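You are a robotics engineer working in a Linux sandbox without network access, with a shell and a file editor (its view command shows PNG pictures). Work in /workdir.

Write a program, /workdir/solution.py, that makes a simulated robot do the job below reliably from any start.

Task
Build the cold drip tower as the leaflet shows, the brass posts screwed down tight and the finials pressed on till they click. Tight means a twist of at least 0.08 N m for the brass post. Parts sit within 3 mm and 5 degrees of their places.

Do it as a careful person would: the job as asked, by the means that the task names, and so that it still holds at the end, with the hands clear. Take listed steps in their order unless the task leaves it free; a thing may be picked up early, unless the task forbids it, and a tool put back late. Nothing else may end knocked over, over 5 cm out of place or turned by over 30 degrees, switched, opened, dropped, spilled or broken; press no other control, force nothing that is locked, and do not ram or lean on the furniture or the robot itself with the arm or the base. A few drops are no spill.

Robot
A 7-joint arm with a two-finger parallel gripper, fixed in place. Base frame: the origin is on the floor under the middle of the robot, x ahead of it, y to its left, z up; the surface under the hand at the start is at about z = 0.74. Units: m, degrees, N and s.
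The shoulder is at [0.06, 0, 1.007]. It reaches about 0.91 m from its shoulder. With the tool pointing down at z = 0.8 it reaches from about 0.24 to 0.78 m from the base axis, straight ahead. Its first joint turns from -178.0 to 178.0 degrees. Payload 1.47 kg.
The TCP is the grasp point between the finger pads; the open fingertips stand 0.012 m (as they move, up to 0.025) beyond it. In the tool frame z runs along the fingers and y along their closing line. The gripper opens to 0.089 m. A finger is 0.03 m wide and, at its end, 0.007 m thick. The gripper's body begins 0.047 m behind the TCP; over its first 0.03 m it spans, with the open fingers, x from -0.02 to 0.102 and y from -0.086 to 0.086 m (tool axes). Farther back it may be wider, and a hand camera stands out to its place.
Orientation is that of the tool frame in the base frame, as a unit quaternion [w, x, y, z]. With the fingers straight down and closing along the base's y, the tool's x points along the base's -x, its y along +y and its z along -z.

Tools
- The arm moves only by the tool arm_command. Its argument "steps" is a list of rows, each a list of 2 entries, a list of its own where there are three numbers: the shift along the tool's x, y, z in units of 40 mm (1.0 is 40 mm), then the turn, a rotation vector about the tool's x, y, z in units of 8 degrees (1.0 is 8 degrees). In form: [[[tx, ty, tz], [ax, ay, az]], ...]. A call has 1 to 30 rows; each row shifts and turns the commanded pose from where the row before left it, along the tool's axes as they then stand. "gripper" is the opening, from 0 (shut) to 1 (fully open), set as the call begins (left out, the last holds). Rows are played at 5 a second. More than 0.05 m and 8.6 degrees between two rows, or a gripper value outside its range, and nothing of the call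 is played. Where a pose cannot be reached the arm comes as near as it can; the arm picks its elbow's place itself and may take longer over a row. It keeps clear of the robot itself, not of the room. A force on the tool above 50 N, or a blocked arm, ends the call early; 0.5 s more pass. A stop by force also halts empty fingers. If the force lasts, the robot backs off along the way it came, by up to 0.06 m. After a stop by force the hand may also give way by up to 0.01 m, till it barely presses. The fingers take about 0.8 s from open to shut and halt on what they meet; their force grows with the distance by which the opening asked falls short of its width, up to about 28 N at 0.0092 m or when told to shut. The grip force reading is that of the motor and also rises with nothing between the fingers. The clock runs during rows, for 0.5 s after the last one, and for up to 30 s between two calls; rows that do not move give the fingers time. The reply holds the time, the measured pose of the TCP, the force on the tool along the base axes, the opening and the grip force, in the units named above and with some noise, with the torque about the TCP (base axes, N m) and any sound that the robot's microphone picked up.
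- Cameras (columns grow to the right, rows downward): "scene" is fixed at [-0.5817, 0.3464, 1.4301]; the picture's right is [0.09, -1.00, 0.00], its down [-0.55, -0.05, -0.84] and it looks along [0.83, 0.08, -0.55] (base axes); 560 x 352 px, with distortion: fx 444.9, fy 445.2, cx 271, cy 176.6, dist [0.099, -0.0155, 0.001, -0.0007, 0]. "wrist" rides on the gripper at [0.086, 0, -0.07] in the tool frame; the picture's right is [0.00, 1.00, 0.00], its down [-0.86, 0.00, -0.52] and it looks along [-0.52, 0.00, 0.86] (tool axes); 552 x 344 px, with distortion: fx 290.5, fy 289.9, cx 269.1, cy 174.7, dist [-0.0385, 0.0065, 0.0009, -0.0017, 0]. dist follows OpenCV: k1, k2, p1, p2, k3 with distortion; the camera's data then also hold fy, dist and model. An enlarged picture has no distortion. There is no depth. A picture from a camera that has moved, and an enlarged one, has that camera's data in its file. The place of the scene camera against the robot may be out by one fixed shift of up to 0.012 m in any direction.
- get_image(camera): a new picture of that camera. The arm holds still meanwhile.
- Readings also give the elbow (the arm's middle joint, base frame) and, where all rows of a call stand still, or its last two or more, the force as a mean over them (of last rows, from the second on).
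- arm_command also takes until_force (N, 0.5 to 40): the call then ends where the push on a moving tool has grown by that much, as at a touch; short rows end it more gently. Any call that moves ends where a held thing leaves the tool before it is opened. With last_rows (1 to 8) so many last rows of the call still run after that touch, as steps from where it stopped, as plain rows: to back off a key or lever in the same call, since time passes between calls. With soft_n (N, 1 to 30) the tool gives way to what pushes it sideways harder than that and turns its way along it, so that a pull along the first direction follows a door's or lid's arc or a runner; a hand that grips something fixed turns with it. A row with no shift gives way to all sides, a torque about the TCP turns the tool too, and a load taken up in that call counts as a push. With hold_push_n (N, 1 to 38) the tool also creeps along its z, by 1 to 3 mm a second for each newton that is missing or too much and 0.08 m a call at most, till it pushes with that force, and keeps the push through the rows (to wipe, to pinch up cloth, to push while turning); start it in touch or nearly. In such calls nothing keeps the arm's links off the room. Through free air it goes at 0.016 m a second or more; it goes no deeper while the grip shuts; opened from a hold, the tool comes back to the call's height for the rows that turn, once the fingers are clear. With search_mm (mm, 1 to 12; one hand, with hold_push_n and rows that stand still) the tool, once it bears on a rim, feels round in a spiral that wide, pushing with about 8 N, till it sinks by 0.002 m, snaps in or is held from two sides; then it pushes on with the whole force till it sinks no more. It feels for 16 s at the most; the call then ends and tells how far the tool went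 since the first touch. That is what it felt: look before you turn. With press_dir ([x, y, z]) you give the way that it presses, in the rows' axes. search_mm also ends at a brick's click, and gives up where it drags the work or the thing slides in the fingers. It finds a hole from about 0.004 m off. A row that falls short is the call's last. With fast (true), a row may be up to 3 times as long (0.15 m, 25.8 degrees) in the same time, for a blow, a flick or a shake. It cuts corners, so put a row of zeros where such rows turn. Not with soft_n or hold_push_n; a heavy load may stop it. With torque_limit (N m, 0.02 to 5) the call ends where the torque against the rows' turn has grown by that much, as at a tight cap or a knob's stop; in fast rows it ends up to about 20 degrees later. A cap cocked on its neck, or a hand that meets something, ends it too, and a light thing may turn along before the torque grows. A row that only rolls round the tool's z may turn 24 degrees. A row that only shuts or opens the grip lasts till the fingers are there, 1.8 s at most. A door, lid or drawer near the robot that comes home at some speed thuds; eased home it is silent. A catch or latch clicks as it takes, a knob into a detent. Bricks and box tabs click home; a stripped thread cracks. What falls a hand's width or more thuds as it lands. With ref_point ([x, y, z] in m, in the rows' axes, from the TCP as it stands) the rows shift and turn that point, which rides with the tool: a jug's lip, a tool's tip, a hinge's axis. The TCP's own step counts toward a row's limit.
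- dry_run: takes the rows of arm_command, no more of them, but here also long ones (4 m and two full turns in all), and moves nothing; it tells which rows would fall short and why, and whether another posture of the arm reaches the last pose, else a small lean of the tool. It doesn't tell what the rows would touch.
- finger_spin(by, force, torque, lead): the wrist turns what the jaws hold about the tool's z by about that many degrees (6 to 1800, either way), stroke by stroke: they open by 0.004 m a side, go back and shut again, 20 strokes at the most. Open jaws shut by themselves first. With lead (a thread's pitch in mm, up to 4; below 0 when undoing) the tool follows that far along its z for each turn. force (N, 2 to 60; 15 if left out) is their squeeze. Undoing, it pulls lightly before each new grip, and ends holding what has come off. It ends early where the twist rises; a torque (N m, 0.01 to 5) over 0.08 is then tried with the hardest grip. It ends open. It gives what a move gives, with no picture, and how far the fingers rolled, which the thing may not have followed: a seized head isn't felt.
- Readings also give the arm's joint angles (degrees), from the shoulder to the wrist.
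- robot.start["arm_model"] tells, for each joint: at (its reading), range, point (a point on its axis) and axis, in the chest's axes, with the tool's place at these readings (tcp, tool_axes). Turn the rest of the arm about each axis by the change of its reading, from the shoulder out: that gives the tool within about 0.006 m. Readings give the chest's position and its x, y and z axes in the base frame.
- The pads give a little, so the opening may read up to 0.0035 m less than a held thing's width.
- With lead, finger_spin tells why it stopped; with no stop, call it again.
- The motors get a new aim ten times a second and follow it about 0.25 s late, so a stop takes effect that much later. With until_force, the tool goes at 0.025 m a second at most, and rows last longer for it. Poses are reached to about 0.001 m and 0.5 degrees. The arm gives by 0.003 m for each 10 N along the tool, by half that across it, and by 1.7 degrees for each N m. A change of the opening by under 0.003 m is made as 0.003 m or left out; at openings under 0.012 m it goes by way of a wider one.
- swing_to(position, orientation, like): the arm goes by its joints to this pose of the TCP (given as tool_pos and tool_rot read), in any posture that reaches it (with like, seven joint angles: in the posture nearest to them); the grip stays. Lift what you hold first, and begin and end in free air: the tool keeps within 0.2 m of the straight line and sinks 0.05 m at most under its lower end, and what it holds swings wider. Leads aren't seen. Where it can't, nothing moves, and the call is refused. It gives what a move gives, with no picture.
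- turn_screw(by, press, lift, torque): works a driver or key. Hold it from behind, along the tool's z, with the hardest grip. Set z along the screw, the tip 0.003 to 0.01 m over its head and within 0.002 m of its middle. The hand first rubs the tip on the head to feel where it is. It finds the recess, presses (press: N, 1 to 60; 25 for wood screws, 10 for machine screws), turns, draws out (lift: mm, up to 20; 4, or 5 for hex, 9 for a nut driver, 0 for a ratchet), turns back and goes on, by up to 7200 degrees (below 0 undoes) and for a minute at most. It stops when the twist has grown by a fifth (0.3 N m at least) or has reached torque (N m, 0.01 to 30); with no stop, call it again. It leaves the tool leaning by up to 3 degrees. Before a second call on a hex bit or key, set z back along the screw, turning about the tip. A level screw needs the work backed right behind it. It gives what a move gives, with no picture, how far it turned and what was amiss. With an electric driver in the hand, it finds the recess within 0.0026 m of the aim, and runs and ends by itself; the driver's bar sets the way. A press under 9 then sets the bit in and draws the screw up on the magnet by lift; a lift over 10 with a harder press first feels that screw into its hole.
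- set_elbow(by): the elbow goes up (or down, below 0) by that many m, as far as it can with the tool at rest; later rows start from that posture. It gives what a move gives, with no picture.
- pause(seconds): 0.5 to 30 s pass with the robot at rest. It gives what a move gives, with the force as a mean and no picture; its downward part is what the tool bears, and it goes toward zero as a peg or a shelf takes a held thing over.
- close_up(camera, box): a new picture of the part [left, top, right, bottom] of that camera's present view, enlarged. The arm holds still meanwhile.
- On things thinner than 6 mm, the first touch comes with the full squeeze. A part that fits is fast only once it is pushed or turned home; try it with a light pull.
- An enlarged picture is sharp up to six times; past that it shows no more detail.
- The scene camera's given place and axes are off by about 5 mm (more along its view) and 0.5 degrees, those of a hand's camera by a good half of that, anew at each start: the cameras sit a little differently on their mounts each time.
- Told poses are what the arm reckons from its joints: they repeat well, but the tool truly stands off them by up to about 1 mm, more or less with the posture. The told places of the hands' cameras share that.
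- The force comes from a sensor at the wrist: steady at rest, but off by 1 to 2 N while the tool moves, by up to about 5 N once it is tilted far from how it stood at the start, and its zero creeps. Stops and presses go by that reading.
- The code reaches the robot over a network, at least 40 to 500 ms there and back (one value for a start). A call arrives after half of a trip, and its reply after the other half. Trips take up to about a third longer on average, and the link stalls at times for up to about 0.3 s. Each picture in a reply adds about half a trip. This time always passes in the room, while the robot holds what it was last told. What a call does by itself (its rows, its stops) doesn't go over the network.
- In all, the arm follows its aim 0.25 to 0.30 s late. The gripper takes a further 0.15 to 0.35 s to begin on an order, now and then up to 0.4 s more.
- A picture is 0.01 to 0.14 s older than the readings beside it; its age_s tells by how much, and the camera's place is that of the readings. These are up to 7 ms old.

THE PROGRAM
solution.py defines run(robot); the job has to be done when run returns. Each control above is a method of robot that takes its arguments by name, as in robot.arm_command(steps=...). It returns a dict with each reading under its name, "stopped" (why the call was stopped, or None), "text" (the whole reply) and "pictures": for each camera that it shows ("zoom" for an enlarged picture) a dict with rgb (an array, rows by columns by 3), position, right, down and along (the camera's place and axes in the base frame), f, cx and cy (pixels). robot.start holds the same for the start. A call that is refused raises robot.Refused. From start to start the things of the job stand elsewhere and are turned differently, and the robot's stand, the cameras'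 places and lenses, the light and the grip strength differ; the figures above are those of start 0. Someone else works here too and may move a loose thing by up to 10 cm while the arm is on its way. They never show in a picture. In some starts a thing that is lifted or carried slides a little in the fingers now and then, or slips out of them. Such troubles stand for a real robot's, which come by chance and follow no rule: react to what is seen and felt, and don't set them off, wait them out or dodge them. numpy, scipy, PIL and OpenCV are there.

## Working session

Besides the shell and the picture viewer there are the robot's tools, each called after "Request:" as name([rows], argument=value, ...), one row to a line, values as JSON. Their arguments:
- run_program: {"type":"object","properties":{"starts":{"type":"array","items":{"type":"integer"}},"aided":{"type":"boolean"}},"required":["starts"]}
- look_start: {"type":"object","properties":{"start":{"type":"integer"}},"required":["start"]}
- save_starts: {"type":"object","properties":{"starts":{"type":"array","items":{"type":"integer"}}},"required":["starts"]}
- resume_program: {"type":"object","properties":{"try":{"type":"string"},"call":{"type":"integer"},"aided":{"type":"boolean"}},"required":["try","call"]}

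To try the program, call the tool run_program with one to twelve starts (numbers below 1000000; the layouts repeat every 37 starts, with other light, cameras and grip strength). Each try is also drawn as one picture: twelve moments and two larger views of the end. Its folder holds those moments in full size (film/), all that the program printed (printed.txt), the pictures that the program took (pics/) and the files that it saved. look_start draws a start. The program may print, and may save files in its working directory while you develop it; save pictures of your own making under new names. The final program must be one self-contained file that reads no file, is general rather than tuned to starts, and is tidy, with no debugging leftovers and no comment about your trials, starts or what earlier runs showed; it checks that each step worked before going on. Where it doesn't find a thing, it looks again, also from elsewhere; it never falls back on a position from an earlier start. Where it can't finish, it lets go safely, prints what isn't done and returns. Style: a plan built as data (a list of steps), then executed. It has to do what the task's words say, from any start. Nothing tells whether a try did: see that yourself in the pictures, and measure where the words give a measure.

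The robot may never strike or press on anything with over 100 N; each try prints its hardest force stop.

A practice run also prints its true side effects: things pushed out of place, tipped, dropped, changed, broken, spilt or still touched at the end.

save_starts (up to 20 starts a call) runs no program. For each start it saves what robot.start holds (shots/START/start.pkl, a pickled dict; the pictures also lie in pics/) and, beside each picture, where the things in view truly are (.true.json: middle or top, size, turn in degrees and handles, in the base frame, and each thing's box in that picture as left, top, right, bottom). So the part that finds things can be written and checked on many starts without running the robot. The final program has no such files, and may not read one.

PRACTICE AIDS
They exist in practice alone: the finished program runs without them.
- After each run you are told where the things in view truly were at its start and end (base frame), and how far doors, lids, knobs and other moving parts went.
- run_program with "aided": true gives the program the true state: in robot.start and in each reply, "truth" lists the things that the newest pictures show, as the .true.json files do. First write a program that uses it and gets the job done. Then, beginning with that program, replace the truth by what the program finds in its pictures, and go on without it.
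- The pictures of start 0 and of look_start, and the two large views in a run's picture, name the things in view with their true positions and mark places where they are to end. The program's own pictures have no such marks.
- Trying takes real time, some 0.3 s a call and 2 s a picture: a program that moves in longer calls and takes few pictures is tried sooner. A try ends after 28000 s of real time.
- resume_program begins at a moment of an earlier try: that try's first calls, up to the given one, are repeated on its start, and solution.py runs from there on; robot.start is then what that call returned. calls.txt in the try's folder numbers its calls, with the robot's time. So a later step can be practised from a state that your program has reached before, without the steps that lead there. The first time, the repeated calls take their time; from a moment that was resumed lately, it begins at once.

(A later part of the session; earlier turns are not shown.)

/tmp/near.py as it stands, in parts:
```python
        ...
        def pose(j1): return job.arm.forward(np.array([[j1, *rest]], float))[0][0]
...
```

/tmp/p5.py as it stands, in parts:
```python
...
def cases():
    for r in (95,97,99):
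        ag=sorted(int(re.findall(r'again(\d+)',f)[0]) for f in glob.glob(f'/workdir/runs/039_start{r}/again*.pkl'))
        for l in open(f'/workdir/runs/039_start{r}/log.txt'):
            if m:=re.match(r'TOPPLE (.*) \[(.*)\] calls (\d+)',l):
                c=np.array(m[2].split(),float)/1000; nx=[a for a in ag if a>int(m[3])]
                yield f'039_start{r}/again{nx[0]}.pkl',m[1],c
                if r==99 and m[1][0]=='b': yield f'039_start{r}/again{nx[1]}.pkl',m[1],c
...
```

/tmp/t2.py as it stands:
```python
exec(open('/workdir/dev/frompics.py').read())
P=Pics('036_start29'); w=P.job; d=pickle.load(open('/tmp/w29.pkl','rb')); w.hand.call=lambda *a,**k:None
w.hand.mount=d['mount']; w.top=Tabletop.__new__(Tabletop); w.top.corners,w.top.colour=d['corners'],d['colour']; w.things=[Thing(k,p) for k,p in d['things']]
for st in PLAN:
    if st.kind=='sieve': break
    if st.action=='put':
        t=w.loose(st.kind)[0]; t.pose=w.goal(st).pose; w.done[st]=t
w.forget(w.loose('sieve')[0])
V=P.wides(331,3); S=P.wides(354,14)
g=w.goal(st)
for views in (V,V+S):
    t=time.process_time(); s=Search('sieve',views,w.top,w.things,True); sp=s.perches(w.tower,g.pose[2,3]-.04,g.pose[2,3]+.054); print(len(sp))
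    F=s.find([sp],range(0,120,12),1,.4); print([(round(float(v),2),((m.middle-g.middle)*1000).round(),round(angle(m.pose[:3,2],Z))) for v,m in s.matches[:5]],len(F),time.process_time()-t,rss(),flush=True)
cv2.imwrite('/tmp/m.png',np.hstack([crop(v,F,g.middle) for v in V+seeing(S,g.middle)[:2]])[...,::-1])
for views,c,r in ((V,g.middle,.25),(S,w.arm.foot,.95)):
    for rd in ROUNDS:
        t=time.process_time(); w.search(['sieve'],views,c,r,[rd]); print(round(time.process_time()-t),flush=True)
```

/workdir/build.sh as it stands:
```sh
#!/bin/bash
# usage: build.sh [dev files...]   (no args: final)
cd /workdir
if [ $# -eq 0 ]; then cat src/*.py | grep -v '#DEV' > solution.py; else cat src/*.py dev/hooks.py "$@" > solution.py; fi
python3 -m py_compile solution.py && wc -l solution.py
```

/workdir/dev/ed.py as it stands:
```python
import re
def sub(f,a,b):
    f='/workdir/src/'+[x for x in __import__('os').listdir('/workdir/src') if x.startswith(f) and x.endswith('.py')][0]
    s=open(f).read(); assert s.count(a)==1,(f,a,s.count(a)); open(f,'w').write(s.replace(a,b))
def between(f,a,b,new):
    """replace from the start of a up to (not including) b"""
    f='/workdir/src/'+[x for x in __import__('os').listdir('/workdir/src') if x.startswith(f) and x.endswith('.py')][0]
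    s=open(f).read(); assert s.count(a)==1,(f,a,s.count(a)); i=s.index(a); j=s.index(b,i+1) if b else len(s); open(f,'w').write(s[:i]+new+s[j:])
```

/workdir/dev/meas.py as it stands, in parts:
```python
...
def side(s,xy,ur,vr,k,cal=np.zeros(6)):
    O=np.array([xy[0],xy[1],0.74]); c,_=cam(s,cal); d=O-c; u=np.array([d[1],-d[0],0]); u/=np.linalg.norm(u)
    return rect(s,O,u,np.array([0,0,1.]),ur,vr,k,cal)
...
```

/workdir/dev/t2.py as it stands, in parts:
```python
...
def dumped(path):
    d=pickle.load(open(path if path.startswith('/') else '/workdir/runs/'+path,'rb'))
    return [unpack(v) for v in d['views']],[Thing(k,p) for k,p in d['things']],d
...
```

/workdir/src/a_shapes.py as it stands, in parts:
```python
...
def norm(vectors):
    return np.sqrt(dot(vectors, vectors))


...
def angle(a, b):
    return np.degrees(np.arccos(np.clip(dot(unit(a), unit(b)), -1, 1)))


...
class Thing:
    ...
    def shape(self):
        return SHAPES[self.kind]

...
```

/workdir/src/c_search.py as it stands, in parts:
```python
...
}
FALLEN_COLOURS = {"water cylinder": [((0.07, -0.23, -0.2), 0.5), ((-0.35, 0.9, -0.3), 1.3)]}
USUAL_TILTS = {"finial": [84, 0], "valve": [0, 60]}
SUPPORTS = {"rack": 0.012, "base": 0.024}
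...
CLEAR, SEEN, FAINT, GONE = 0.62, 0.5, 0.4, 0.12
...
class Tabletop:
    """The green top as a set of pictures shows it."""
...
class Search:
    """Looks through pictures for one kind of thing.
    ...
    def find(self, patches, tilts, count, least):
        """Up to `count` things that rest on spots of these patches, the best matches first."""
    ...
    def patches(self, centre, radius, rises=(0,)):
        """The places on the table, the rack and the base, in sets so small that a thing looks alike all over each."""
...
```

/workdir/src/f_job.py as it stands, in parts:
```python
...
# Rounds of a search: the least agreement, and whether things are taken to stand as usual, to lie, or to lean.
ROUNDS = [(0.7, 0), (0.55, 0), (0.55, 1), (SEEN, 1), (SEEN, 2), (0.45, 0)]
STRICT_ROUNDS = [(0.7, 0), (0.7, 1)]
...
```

View /tmp/m.png

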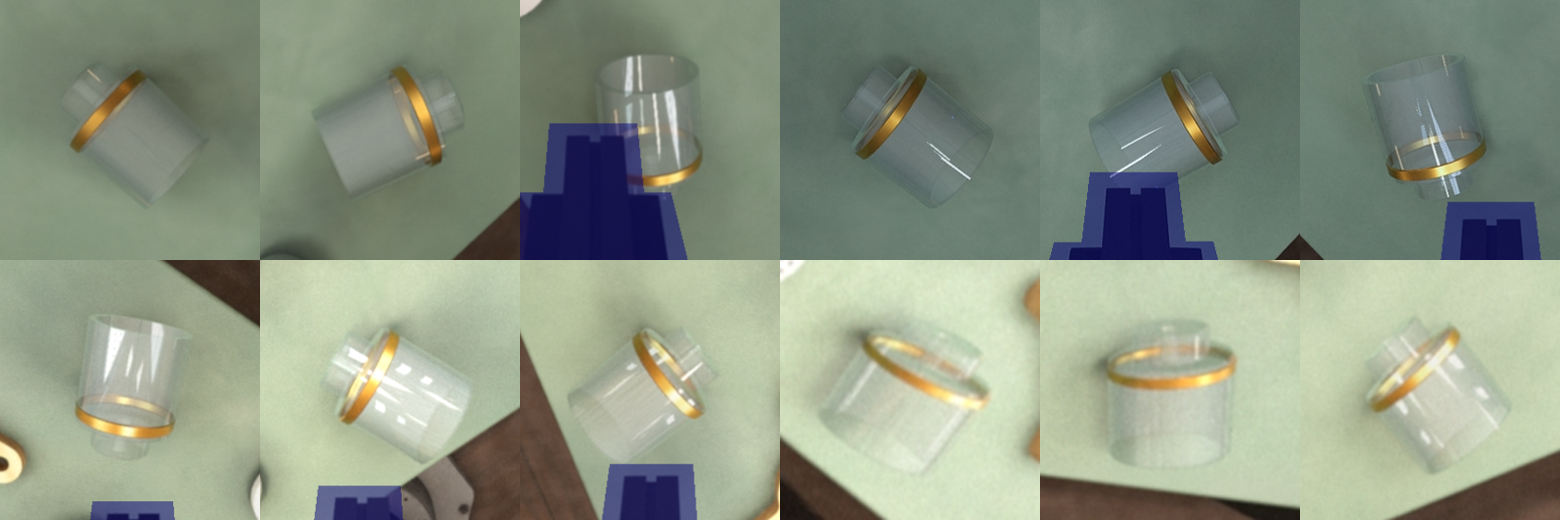

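```bash
cd /workdir && cat > /tmp/e.py <<'E'
exec(open('/workdir/dev/ed.py').read())
between('c','FALLEN_COLOURS = {','USUAL_TILTS =','''# A fallen cylinder shows its glass and its brass side by side.
FALLEN_COLOURS = {"water cylinder": [((0.07, -0.23, -0.2), 0.5), ((-0.35, 0.9, -0.3), 1.3)],
                  "brew cylinder": [((-0.06, -0.08, -0.03), 0.05), ((-0.45, 0.8, -0.1), 1.5)]}
''')
sub('f','(0.55, 1), (SEEN, 1), (SEEN, 2), (0.45, 0)]','(0.55, 1), (0.47, 1), (0.55, 2), (0.45, 0)]')
E
python3 /tmp/e.py; cat > /tmp/p6.py <<'E'
__name__='x'
exec(open('/tmp/p5.py').read())
for p,kind,c in cases():
    if kind[0]!='b': continue
    V,K,d=dumped(p); K=[t for t in K if t.kind!=kind]
    top=Tabletop.__new__(Tabletop); top.corners,top.colour=d['corners'],d['colour']
    t0=time.time()
    s=Search(kind,V,top,K,True)
    s.find(s.patches(d['centre'],0.25 if len(V)<4 else 0.95),s.shape.stable_tilts,1,0.5)
    print(p,round(time.time()-t0),[(round(float(v),2),round(norm(t.middle-c)*1000),round(angle(t.pose[:3,2],Z))) for v,t in s.matches[:5]],flush=True)
E
python3 /tmp/p6.py; grep -A40 "TOPPLE brew" runs/039_start9[57]/log.txt | grep "brew\|in hand" | cut -c1-150 | grep -v search; grep -A16 "TOPPLE sieve" runs/039_start95/log.txt | cut -c1-150
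```

```text
039_start95/again391.pkl 4 [(0.59, 4, 89), (0.59, 5, 89), (0.57, 7, 90), (0.56, 7, 90), (0.54, 6, 92)]
039_start97/again352.pkl 4 [(0.49, 1, 90), (0.43, 0, 91), (0.35, 6, 90), (0.27, 22, 90), (0.22, 16, 0)]
039_start99/again349.pkl 4 [(0.38, 5, 94), (0.35, 5, 94), (0.24, 17, 180), (0.24, 17, 180), (0.21, 22, 0)]
039_start99/again472.pkl 9 [(0.5, 4, 90), (0.43, 3, 91), (0.41, 4, 91), (0.25, 6, 90), (0.24, 24, 91)]
runs/039_start95/log.txt:TOPPLE brew cylinder [ 333.75 -386.83  767.38] calls 366
runs/039_start95/log.txt-STEP put the brew cylinder t 832.8 real 792 calls 366
runs/039_start95/log.txt-   confirm brew cylinder 0.54 [-0.88 -0.28 -0.51]
runs/039_start95/log.txt-      truth-est v/032_pick_brewcylinder [-0.06 -0.74  0.36] tilt 90 89.6
runs/039_start95/log.txt-   in hand 0.53 [ 0.03 -0.09 -1.43] [-0.1 -0.2  0.1]
runs/039_start95/log.txt-      truth-est v/033_hand_brewcylinder [0.62 0.58 0.05] tilt 1 0.4
runs/039_start95/log.txt-   sighting brew cylinder 0.69 [-0.18  0.54  0.3 ] 0.3
runs/039_start95/log.txt-      truth-est v/035_check_brewcylinder [1.45 0.17 0.2 ] tilt 0 0.3
runs/039_start95/log.txt-   in hand 0.79 [-0.1   0.07 -0.  ] [ 0.1  0.  -0.1]
runs/039_start97/log.txt:TOPPLE brew cylinder [ 315.   -396.35  767.38] calls 330
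runs/039_start97/log.txt-STEP put the brew cylinder t 783.9 real 737 calls 330
runs/039_start97/log.txt-   confirm brew cylinder 0.57 [-0.03  0.02  0.22]
runs/039_start97/log.txt-      truth-est v/031_pick_brewcylinder [-0.03 -0.45  0.26] tilt 90 90.0
runs/039_start97/log.txt-   in hand 0.46 [-2.4  -0.34  0.11] [-0.   0.2  0. ]
runs/039_start97/log.txt-      truth-est v/032_hand_brewcylinder [3.51 0.41 0.39] tilt 0 0.2
runs/039_start97/log.txt-   in hand 0.53 [-0.1  -0.08  0.33] [ 0.1  0.5 -0.1]
runs/039_start97/log.txt-      truth-est v/034_hand_brewcylinder [ 0.21 -0.05  0.37] tilt 0 0.5
runs/039_start97/log.txt-   sighting brew cylinder 0.59 [ 0.38 -0.31  0.24] 0.3
runs/039_start97/log.txt-      truth-est v/036_check_brewcylinder [1.59 0.03 0.26] tilt 0 0.3
runs/039_start97/log.txt-   in hand 0.78 [-0.15 -0.09  0.01] [ 0.1 -0.4 -0.1]
TOPPLE sieve [ 491.53 -188.41  764.75] calls 429
TROUBLE toppled
STEP put the sieve t 951.0 real 891 calls 429
   tower 0.72 0.7 [0.15 0.41 0.  ] [-0.   -0.   -0.05]
   confirm rack 0.88 [0.18 0.57 0.  ]
   confirm spreader 0.97 [ 0.17  0.15 -0.  ]
   confirm lid 0.85 [ 0.22 -0.32  0.  ]
   confirm finial 0.67 [-0.09 -0.14  0.28]
   built brass post [0.67]
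   built brass post [0.57]
   built flask [0.6]
   built walnut yoke [0.58]
   built brew cylinder [0.64]
 search sieve 0.7 0 1 [0.32, 0.31, 0.24]
 search sieve 0.7 1 0 [0.72, 0.71, 0.65, 0.42, 0.4, 0.34]
  way 6.19 to goal tilts [52, 30] 0.054
   confirm sieve 0.78 [-0.1  -0.22 -0.54]
```

```bash
cd /workdir && rm -rf /tmp/src_bak9; cp -r src /tmp/src_bak9; ./build.sh dev/none.py; df -h /workdir | tail -1; free -m | head -2
```

```text
2092 solution.py
/dev/vda        252G   12G   70G  15% /
               total        used        free      shared  buff/cache   available
Mem:            3984         385        3316          13         547        3599
```

Request:
run_program(starts=[101,102,104,105,111,113,114], aided=true)

```text
start 101: the program ran to its end; ended at 1553 s after 615 calls; force stops 0; side effects: none; picture: runs/040_start101/film.png
truly, at the start (base frame, m): black post middle [0.202, 0.677, 0.816], turned -44.0 degrees; black post middle [0.252, 0.628, 0.816], turned -44.0 degrees; black post middle [0.302, 0.579, 0.816], turned -44.0 degrees; walnut yoke middle [0.619, 0.304, 0.746], turned 55.0 degrees; maple yoke middle [0.777, 0.155, 0.746], turned 66.0 degrees; amber flask middle [0.512, 0.025, 0.776], turned 94.0 degrees; brew cylinder middle [0.51, 0.176, 0.774], turned -168.0 degrees; steel sieve middle [0.403, 0.101, 0.761], turned 80.0 degrees; china spreader middle [0.238, 0.276, 0.748], turned 25.0 degrees; drip valve middle [0.56, 0.417, 0.764], turned 168.0 degrees; water cylinder middle [0.036, 0.512, 0.774], turned -170.0 degrees; walnut lid middle [0.186, 0.806, 0.754], turned -118.0 degrees; brass post middle [0.156, 0.63, 0.807], turned -44.0 degrees; brass finial middle [0.007, 0.625, 0.75], turned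 81.0 degrees; brass post middle [0.206, 0.581, 0.807], turned -44.0 degrees; brass finial middle [0.235, 0.397, 0.75], turned 163.0 degrees
truly, at the end (base frame, m): black post middle [0.405, 0.273, 0.928], turned 155.0 degrees; black post middle [0.33, 0.349, 0.928], turned -61.0 degrees; black post middle [0.433, 0.377, 0.928], turned -67.0 degrees; walnut yoke middle [0.401, 0.343, 0.858], turned -45.0 degrees; maple yoke middle [0.374, 0.336, 0.975], turned 75.0 degrees; amber flask middle [0.388, 0.332, 0.8], turned 145.0 degrees; brew cylinder middle [0.39, 0.332, 0.884], turned -142.0 degrees; steel sieve middle [0.39, 0.332, 0.906], turned 109.0 degrees; china spreader middle [0.389, 0.333, 0.928], turned 0.0 degrees; drip valve middle [0.39, 0.332, 0.976], turned -59.0 degrees; water cylinder middle [0.389, 0.332, 1.024], turned 147.0 degrees; walnut lid middle [0.389, 0.332, 1.066], turned -53.0 degrees; brass post middle [0.433, 0.376, 0.82], turned -75.0 degrees; brass finial middle [0.33, 0.349, 0.996], turned -171.0 degrees; brass post middle [0.405, 0.273, 0.82], turned -76.0 degrees; brass finial middle [0.405, 0.273, 0.996], turned -49.0 degrees
Trying to put the flask: the fingers didn't close on the flask as meant.
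Trying to put the lid: the lid needs another hold.
The tower is built.

start 102: the program ran to its end; ended at 1559 s after 638 calls; force stops 0; side effects: none; picture: runs/040_start102/film.png
truly, at the start (base frame, m): black post middle [0.57, 0.43, 0.816], turned -90.0 degrees; black post middle [0.57, 0.36, 0.816], turned -90.0 degrees; black post middle [0.57, 0.29, 0.816], turned -90.0 degrees; walnut yoke middle [0.628, -0.091, 0.746], turned 87.0 degrees; maple yoke middle [0.566, -0.333, 0.746], turned -107.0 degrees; amber flask middle [0.308, 0.151, 0.776], turned -89.0 degrees; brew cylinder middle [0.309, -0.255, 0.774], turned -10.0 degrees; steel sieve middle [0.354, -0.334, 0.761], turned 86.0 degrees; china spreader middle [0.522, -0.157, 0.748], turned -104.0 degrees; drip valve middle [0.294, -0.125, 0.764], turned -41.0 degrees; water cylinder middle [0.405, -0.099, 0.774], turned -121.0 degrees; walnut lid middle [0.322, 0.516, 0.754], turned 132.0 degrees; brass post middle [0.505, 0.43, 0.807], turned -90.0 degrees; brass finial middle [0.386, 0.387, 0.75], turned -137.0 degrees; brass post middle [0.505, 0.36, 0.807], turned -90.0 degrees; brass finial middle [0.514, 0.488, 0.75], turned 51.0 degrees
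truly, at the end (base frame, m): black post middle [0.43, 0.006, 0.928], turned 127.0 degrees; black post middle [0.429, 0.114, 0.928], turned -107.0 degrees; black post middle [0.522, 0.06, 0.928], turned -110.0 degrees; walnut yoke middle [0.452, 0.047, 0.858], turned 150.0 degrees; maple yoke middle [0.477, 0.061, 0.975], turned -90.0 degrees; amber flask middle [0.461, 0.06, 0.8], turned -106.0 degrees; brew cylinder middle [0.461, 0.061, 0.884], turned 48.0 degrees; steel sieve middle [0.462, 0.06, 0.906], turned 145.0 degrees; china spreader middle [0.461, 0.06, 0.928], turned -70.0 degrees; drip valve middle [0.46, 0.061, 0.976], turned 9.0 degrees; water cylinder middle [0.461, 0.061, 1.024], turned -96.0 degrees; walnut lid middle [0.46, 0.06, 1.066], turned 82.0 degrees; brass post middle [0.429, 0.114, 0.82], turned -107.0 degrees; brass finial middle [0.429, 0.114, 0.996], turned 86.0 degrees; brass post middle [0.43, 0.006, 0.82], turned -123.0 degrees; brass finial middle [0.43, 0.006, 0.996], turned -110.0 degrees
Trying to put the black post at corner 1: the black post slid through the fingers.
Trying to put the finial at corner 1: the finial slipped out of the fingers.
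Trying to put the finial at corner 3: the finial slipped out of the fingers.
The tower is built.

start 104: the program ran to its end; ended at 1525 s after 589 calls; force stops 0; side effects: none; picture: runs/040_start104/film.png
truly, at the start (base frame, m): black post middle [0.541, 0.411, 0.816], turned -80.0 degrees; black post middle [0.553, 0.342, 0.816], turned -80.0 degrees; black post middle [0.566, 0.274, 0.816], turned -80.0 degrees; walnut yoke middle [0.587, -0.185, 0.746], turned 117.0 degrees; maple yoke middle [0.465, -0.385, 0.746], turned -8.0 degrees; amber flask middle [0.321, 0.098, 0.776], turned 107.0 degrees; brew cylinder middle [0.393, -0.233, 0.774], turned -17.0 degrees; steel sieve middle [0.296, -0.205, 0.761], turned 165.0 degrees; china spreader middle [0.305, -0.309, 0.748], turned -46.0 degrees; drip valve middle [0.313, -0.108, 0.764], turned 138.0 degrees; water cylinder middle [0.296, 0.35, 0.774], turned 123.0 degrees; walnut lid middle [0.318, 0.526, 0.754], turned 36.0 degrees; brass post middle [0.477, 0.4, 0.807], turned -80.0 degrees; brass finial middle [0.36, 0.381, 0.75], turned -161.0 degrees; brass post middle [0.489, 0.331, 0.807], turned -80.0 degrees; brass finial middle [0.424, 0.481, 0.75], turned 136.0 degrees
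truly, at the end (base frame, m): black post middle [0.429, 0.063, 0.928], turned -111.0 degrees; black post middle [0.522, 0.01, 0.928], turned -109.0 degrees; black post middle [0.43, -0.044, 0.928], turned -120.0 degrees; walnut yoke middle [0.452, -0.004, 0.858], turned 150.0 degrees; maple yoke middle [0.452, 0.024, 0.975], turned 30.0 degrees; amber flask middle [0.461, 0.01, 0.8], turned 89.0 degrees; brew cylinder middle [0.46, 0.009, 0.884], turned 17.0 degrees; steel sieve middle [0.459, 0.009, 0.906], turned -146.0 degrees; china spreader middle [0.458, 0.009, 0.928], turned 9.0 degrees; drip valve middle [0.46, 0.01, 0.976], turned 163.0 degrees; water cylinder middle [0.46, 0.01, 1.024], turned 72.0 degrees; walnut lid middle [0.46, 0.01, 1.066], turned -26.0 degrees; brass post middle [0.522, 0.01, 0.82], turned -115.0 degrees; brass finial middle [0.522, 0.01, 0.996], turned -45.0 degrees; brass post middle [0.429, 0.064, 0.82], turned -105.0 degrees; brass finial middle [0.429, 0.063, 0.996], turned 66.0 degrees
The tower is built.

start 105: the program ran to its end; ended at 1331 s after 560 calls; force stops 0; side effects: none; picture: runs/040_start105/film.png
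truly, at the start (base frame, m): black post middle [0.217, 0.739, 0.816], turned -48.0 degrees; black post middle [0.264, 0.688, 0.816], turned -48.0 degrees; black post middle [0.311, 0.636, 0.816], turned -48.0 degrees; walnut yoke middle [0.601, 0.352, 0.746], turned -21.0 degrees; maple yoke middle [0.682, 0.169, 0.746], turned -120.0 degrees; amber flask middle [0.229, 0.357, 0.776], turned -117.0 degrees; brew cylinder middle [0.54, 0.228, 0.774], turned -33.0 degrees; steel sieve middle [0.41, 0.219, 0.761], turned -70.0 degrees; china spreader middle [0.569, 0.066, 0.748], turned -30.0 degrees; drip valve middle [-0.019, 0.643, 0.764], turned 53.0 degrees; water cylinder middle [0.094, 0.545, 0.774], turned 162.0 degrees; walnut lid middle [0.455, 0.525, 0.754], turned -43.0 degrees; brass post middle [0.169, 0.696, 0.807], turned -48.0 degrees; brass finial middle [0.185, 0.587, 0.762], turned -120.0 degrees; brass post middle [0.216, 0.644, 0.807], turned -48.0 degrees; brass finial middle [0.114, 0.752, 0.75], turned -171.0 degrees
truly, at the end (base frame, m): black post middle [0.405, 0.343, 0.928], turned 84.0 degrees; black post middle [0.329, 0.419, 0.928], turned 108.0 degrees; black post middle [0.433, 0.447, 0.928], turned -91.0 degrees; walnut yoke middle [0.4, 0.415, 0.858], turned -45.0 degrees; maple yoke middle [0.4, 0.413, 0.975], turned -45.0 degrees; amber flask middle [0.389, 0.403, 0.8], turned -135.0 degrees; brew cylinder middle [0.389, 0.403, 0.884], turned 2.0 degrees; steel sieve middle [0.389, 0.403, 0.906], turned -43.0 degrees; china spreader middle [0.388, 0.402, 0.928], turned 17.0 degrees; drip valve middle [0.389, 0.403, 0.976], turned 16.0 degrees; water cylinder middle [0.39, 0.403, 1.024], turned 130.0 degrees; walnut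 lid middle [0.39, 0.402, 1.066], turned 151.0 degrees; brass post middle [0.405, 0.343, 0.82], turned 151.0 degrees; brass finial middle [0.433, 0.447, 0.996], turned 113.0 degrees; brass post middle [0.329, 0.419, 0.82], turned -65.0 degrees; brass finial middle [0.329, 0.419, 0.996], turned 130.0 degrees
Trying to put the brass post at corner 3: the brass post slid through the fingers.
The tower is built.

start 111: the program ran to its end; ended at 1611 s after 567 calls; force stops 0; side effects: none; picture: runs/040_start111/film.png
truly, at the start (base frame, m): black post middle [0.144, 0.683, 0.816], turned -39.0 degrees; black post middle [0.199, 0.639, 0.816], turned -39.0 degrees; black post middle [0.253, 0.595, 0.816], turned -39.0 degrees; walnut yoke middle [0.57, 0.306, 0.746], turned -31.0 degrees; maple yoke middle [0.764, 0.1, 0.746], turned -36.0 degrees; amber flask middle [0.562, 0.065, 0.776], turned -99.0 degrees; brew cylinder middle [0.412, 0.129, 0.774], turned 85.0 degrees; steel sieve middle [0.443, 0.232, 0.761], turned 5.0 degrees; china spreader middle [0.293, 0.231, 0.748], turned -95.0 degrees; drip valve middle [0.174, 0.32, 0.764], turned 13.0 degrees; water cylinder middle [-0.033, 0.657, 0.774], turned -159.0 degrees; walnut lid middle [0.005, 0.508, 0.754], turned -109.0 degrees; brass post middle [0.103, 0.632, 0.807], turned -39.0 degrees; brass finial middle [0.209, 0.763, 0.75], turned -90.0 degrees; brass post middle [0.158, 0.588, 0.807], turned -39.0 degrees; brass finial middle [0.188, 0.425, 0.75], turned -136.0 degrees
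truly, at the end (base frame, m): black post middle [0.369, 0.308, 0.928], turned 167.0 degrees; black post middle [0.294, 0.384, 0.928], turned -66.0 degrees; black post middle [0.398, 0.412, 0.928], turned -57.0 degrees; walnut yoke middle [0.364, 0.378, 0.858], turned -45.0 degrees; maple yoke middle [0.338, 0.372, 0.975], turned 75.0 degrees; amber flask middle [0.353, 0.367, 0.8], turned -62.0 degrees; brew cylinder middle [0.353, 0.368, 0.884], turned 117.0 degrees; steel sieve middle [0.354, 0.368, 0.906], turned 26.0 degrees; china spreader middle [0.353, 0.367, 0.928], turned -52.0 degrees; drip valve middle [0.353, 0.367, 0.976], turned 8.0 degrees; water cylinder middle [0.353, 0.368, 1.024], turned 161.0 degrees; walnut lid middle [0.352, 0.367, 1.066], turned -155.0 degrees; brass post middle [0.369, 0.308, 0.82], turned -72.0 degrees; brass finial middle [0.369, 0.308, 0.996], turned -33.0 degrees; brass post middle [0.397, 0.411, 0.82], turned -58.0 degrees; brass finial middle [0.294, 0.384, 0.996], turned 170.0 degrees
The tower is built.

start 113: the program ran to its end; ended at 1341 s after 560 calls; force stops 0; side effects: none; picture: runs/040_start113/film.png
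truly, at the start (base frame, m): black post middle [0.626, 0.236, 0.816], turned -101.0 degrees; black post middle [0.613, 0.167, 0.816], turned -101.0 degrees; black post middle [0.6, 0.098, 0.816], turned -101.0 degrees; walnut yoke middle [0.471, -0.322, 0.746], turned -91.0 degrees; maple yoke middle [0.642, -0.516, 0.746], turned -172.0 degrees; amber flask middle [0.625, -0.108, 0.776], turned 83.0 degrees; brew cylinder middle [0.607, -0.19, 0.774], turned -103.0 degrees; steel sieve middle [0.357, -0.302, 0.761], turned 102.0 degrees; china spreader middle [0.336, -0.433, 0.748], turned 72.0 degrees; drip valve middle [0.308, -0.155, 0.764], turned 55.0 degrees; water cylinder middle [0.369, 0.307, 0.774], turned -130.0 degrees; walnut lid middle [0.651, 0.375, 0.754], turned 78.0 degrees; brass post middle [0.562, 0.248, 0.807], turned -101.0 degrees; brass finial middle [0.584, 0.039, 0.75], turned 123.0 degrees; brass post middle [0.549, 0.179, 0.807], turned -101.0 degrees; brass finial middle [0.411, 0.121, 0.75], turned 120.0 degrees
truly, at the end (base frame, m): black post middle [0.522, -0.089, 0.928], turned -132.0 degrees; black post middle [0.429, -0.144, 0.928], turned -142.0 degrees; black post middle [0.429, -0.036, 0.928], turned -120.0 degrees; walnut yoke middle [0.476, -0.09, 0.858], turned -90.0 degrees; maple yoke middle [0.453, -0.076, 0.975], turned 30.0 degrees; amber flask middle [0.46, -0.089, 0.8], turned 98.0 degrees; brew cylinder middle [0.461, -0.09, 0.884], turned -90.0 degrees; steel sieve middle [0.46, -0.09, 0.906], turned 137.0 degrees; china spreader middle [0.459, -0.09, 0.928], turned 120.0 degrees; drip valve middle [0.46, -0.089, 0.976], turned 65.0 degrees; water cylinder middle [0.46, -0.089, 1.024], turned 172.0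 degrees; walnut lid middle [0.46, -0.089, 1.066], turned 39.0 degrees; brass post middle [0.429, -0.143, 0.82], turned -142.0 degrees; brass finial middle [0.429, -0.144, 0.996], turned -115.0 degrees; brass post middle [0.522, -0.089, 0.82], turned -125.0 degrees; brass finial middle [0.522, -0.089, 0.996], turned 45.0 degrees
Trying to put the black post at corner 2: the black post slid through the fingers.
The tower is built.

start 114: the program ran to its end; ended at 1340 s after 551 calls; force stops 0; side effects: none; picture: runs/040_start114/film.png
truly, at the start (base frame, m): black post middle [0.272, 0.617, 0.816], turned -41.0 degrees; black post middle [0.325, 0.571, 0.816], turned -41.0 degrees; black post middle [0.377, 0.525, 0.816], turned -41.0 degrees; walnut yoke middle [0.669, 0.153, 0.746], turned 143.0 degrees; maple yoke middle [0.799, -0.021, 0.746], turned -170.0 degrees; amber flask middle [0.626, 0.316, 0.776], turned -100.0 degrees; brew cylinder middle [0.516, 0.114, 0.774], turned -110.0 degrees; steel sieve middle [0.6, -0.068, 0.761], turned 60.0 degrees; china spreader middle [0.305, 0.192, 0.748], turned 142.0 degrees; drip valve middle [0.494, 0.475, 0.764], turned 79.0 degrees; water cylinder middle [0.358, 0.362, 0.774], turned 103.0 degrees; walnut lid middle [0.109, 0.628, 0.754], turned -8.0 degrees; brass post middle [0.229, 0.569, 0.807], turned -41.0 degrees; brass finial middle [0.426, 0.581, 0.75], turned 134.0 degrees; brass post middle [0.282, 0.522, 0.807], turned -41.0 degrees; brass finial middle [0.104, 0.446, 0.75], turned -152.0 degrees
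truly, at the end (base frame, m): black post middle [0.476, 0.202, 0.928], turned -82.0 degrees; black post middle [0.4, 0.277, 0.928], turned -69.0 degrees; black post middle [0.504, 0.305, 0.928], turned -68.0 degrees; walnut yoke middle [0.464, 0.247, 0.858], turned -165.0 degrees; maple yoke middle [0.464, 0.247, 0.975], turned -165.0 degrees; amber flask middle [0.459, 0.261, 0.8], turned -87.0 degrees; brew cylinder middle [0.459, 0.262, 0.884], turned -76.0 degrees; steel sieve middle [0.46, 0.262, 0.906], turned 106.0 degrees; china spreader middle [0.459, 0.262, 0.928], turned 159.0 degrees; drip valve middle [0.46, 0.262, 0.976], turned 54.0 degrees; water cylinder middle [0.46, 0.262, 1.024], turned 83.0 degrees; walnut lid middle [0.461, 0.262, 1.066], turned -62.0 degrees; brass post middle [0.503, 0.305, 0.82], turned -75.0 degrees; brass finial middle [0.476, 0.202, 0.996], turned -40.0 degrees; brass post middle [0.475, 0.202, 0.82], turned -80.0 degrees; brass finial middle [0.4, 0.277, 0.996], turned 140.0 degrees
The tower is built.
```

```bash
cd /workdir && cat build.sh && ./build.sh && wc solution.py && awk 'length>120' solution.py | wc -l && grep -n -i "DEV\|dump\|log(" solution.py | head -20; python3 -m pyflakes solution.py 2>&1 | head
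```

```text
#!/bin/bash
# usage: build.sh [dev files...]   (no args: final)
cd /workdir
if [ $# -eq 0 ]; then cat src/*.py | grep -v '#DEV' > solution.py; else cat src/*.py dev/hooks.py "$@" > solution.py; fi
python3 -m py_compile solution.py && wc -l solution.py
1998 solution.py
  1998  12043 100789 solution.py
0
425:    logs = np.log(rgb + np.float32(4))
python3.13: No module named pyflakes
```

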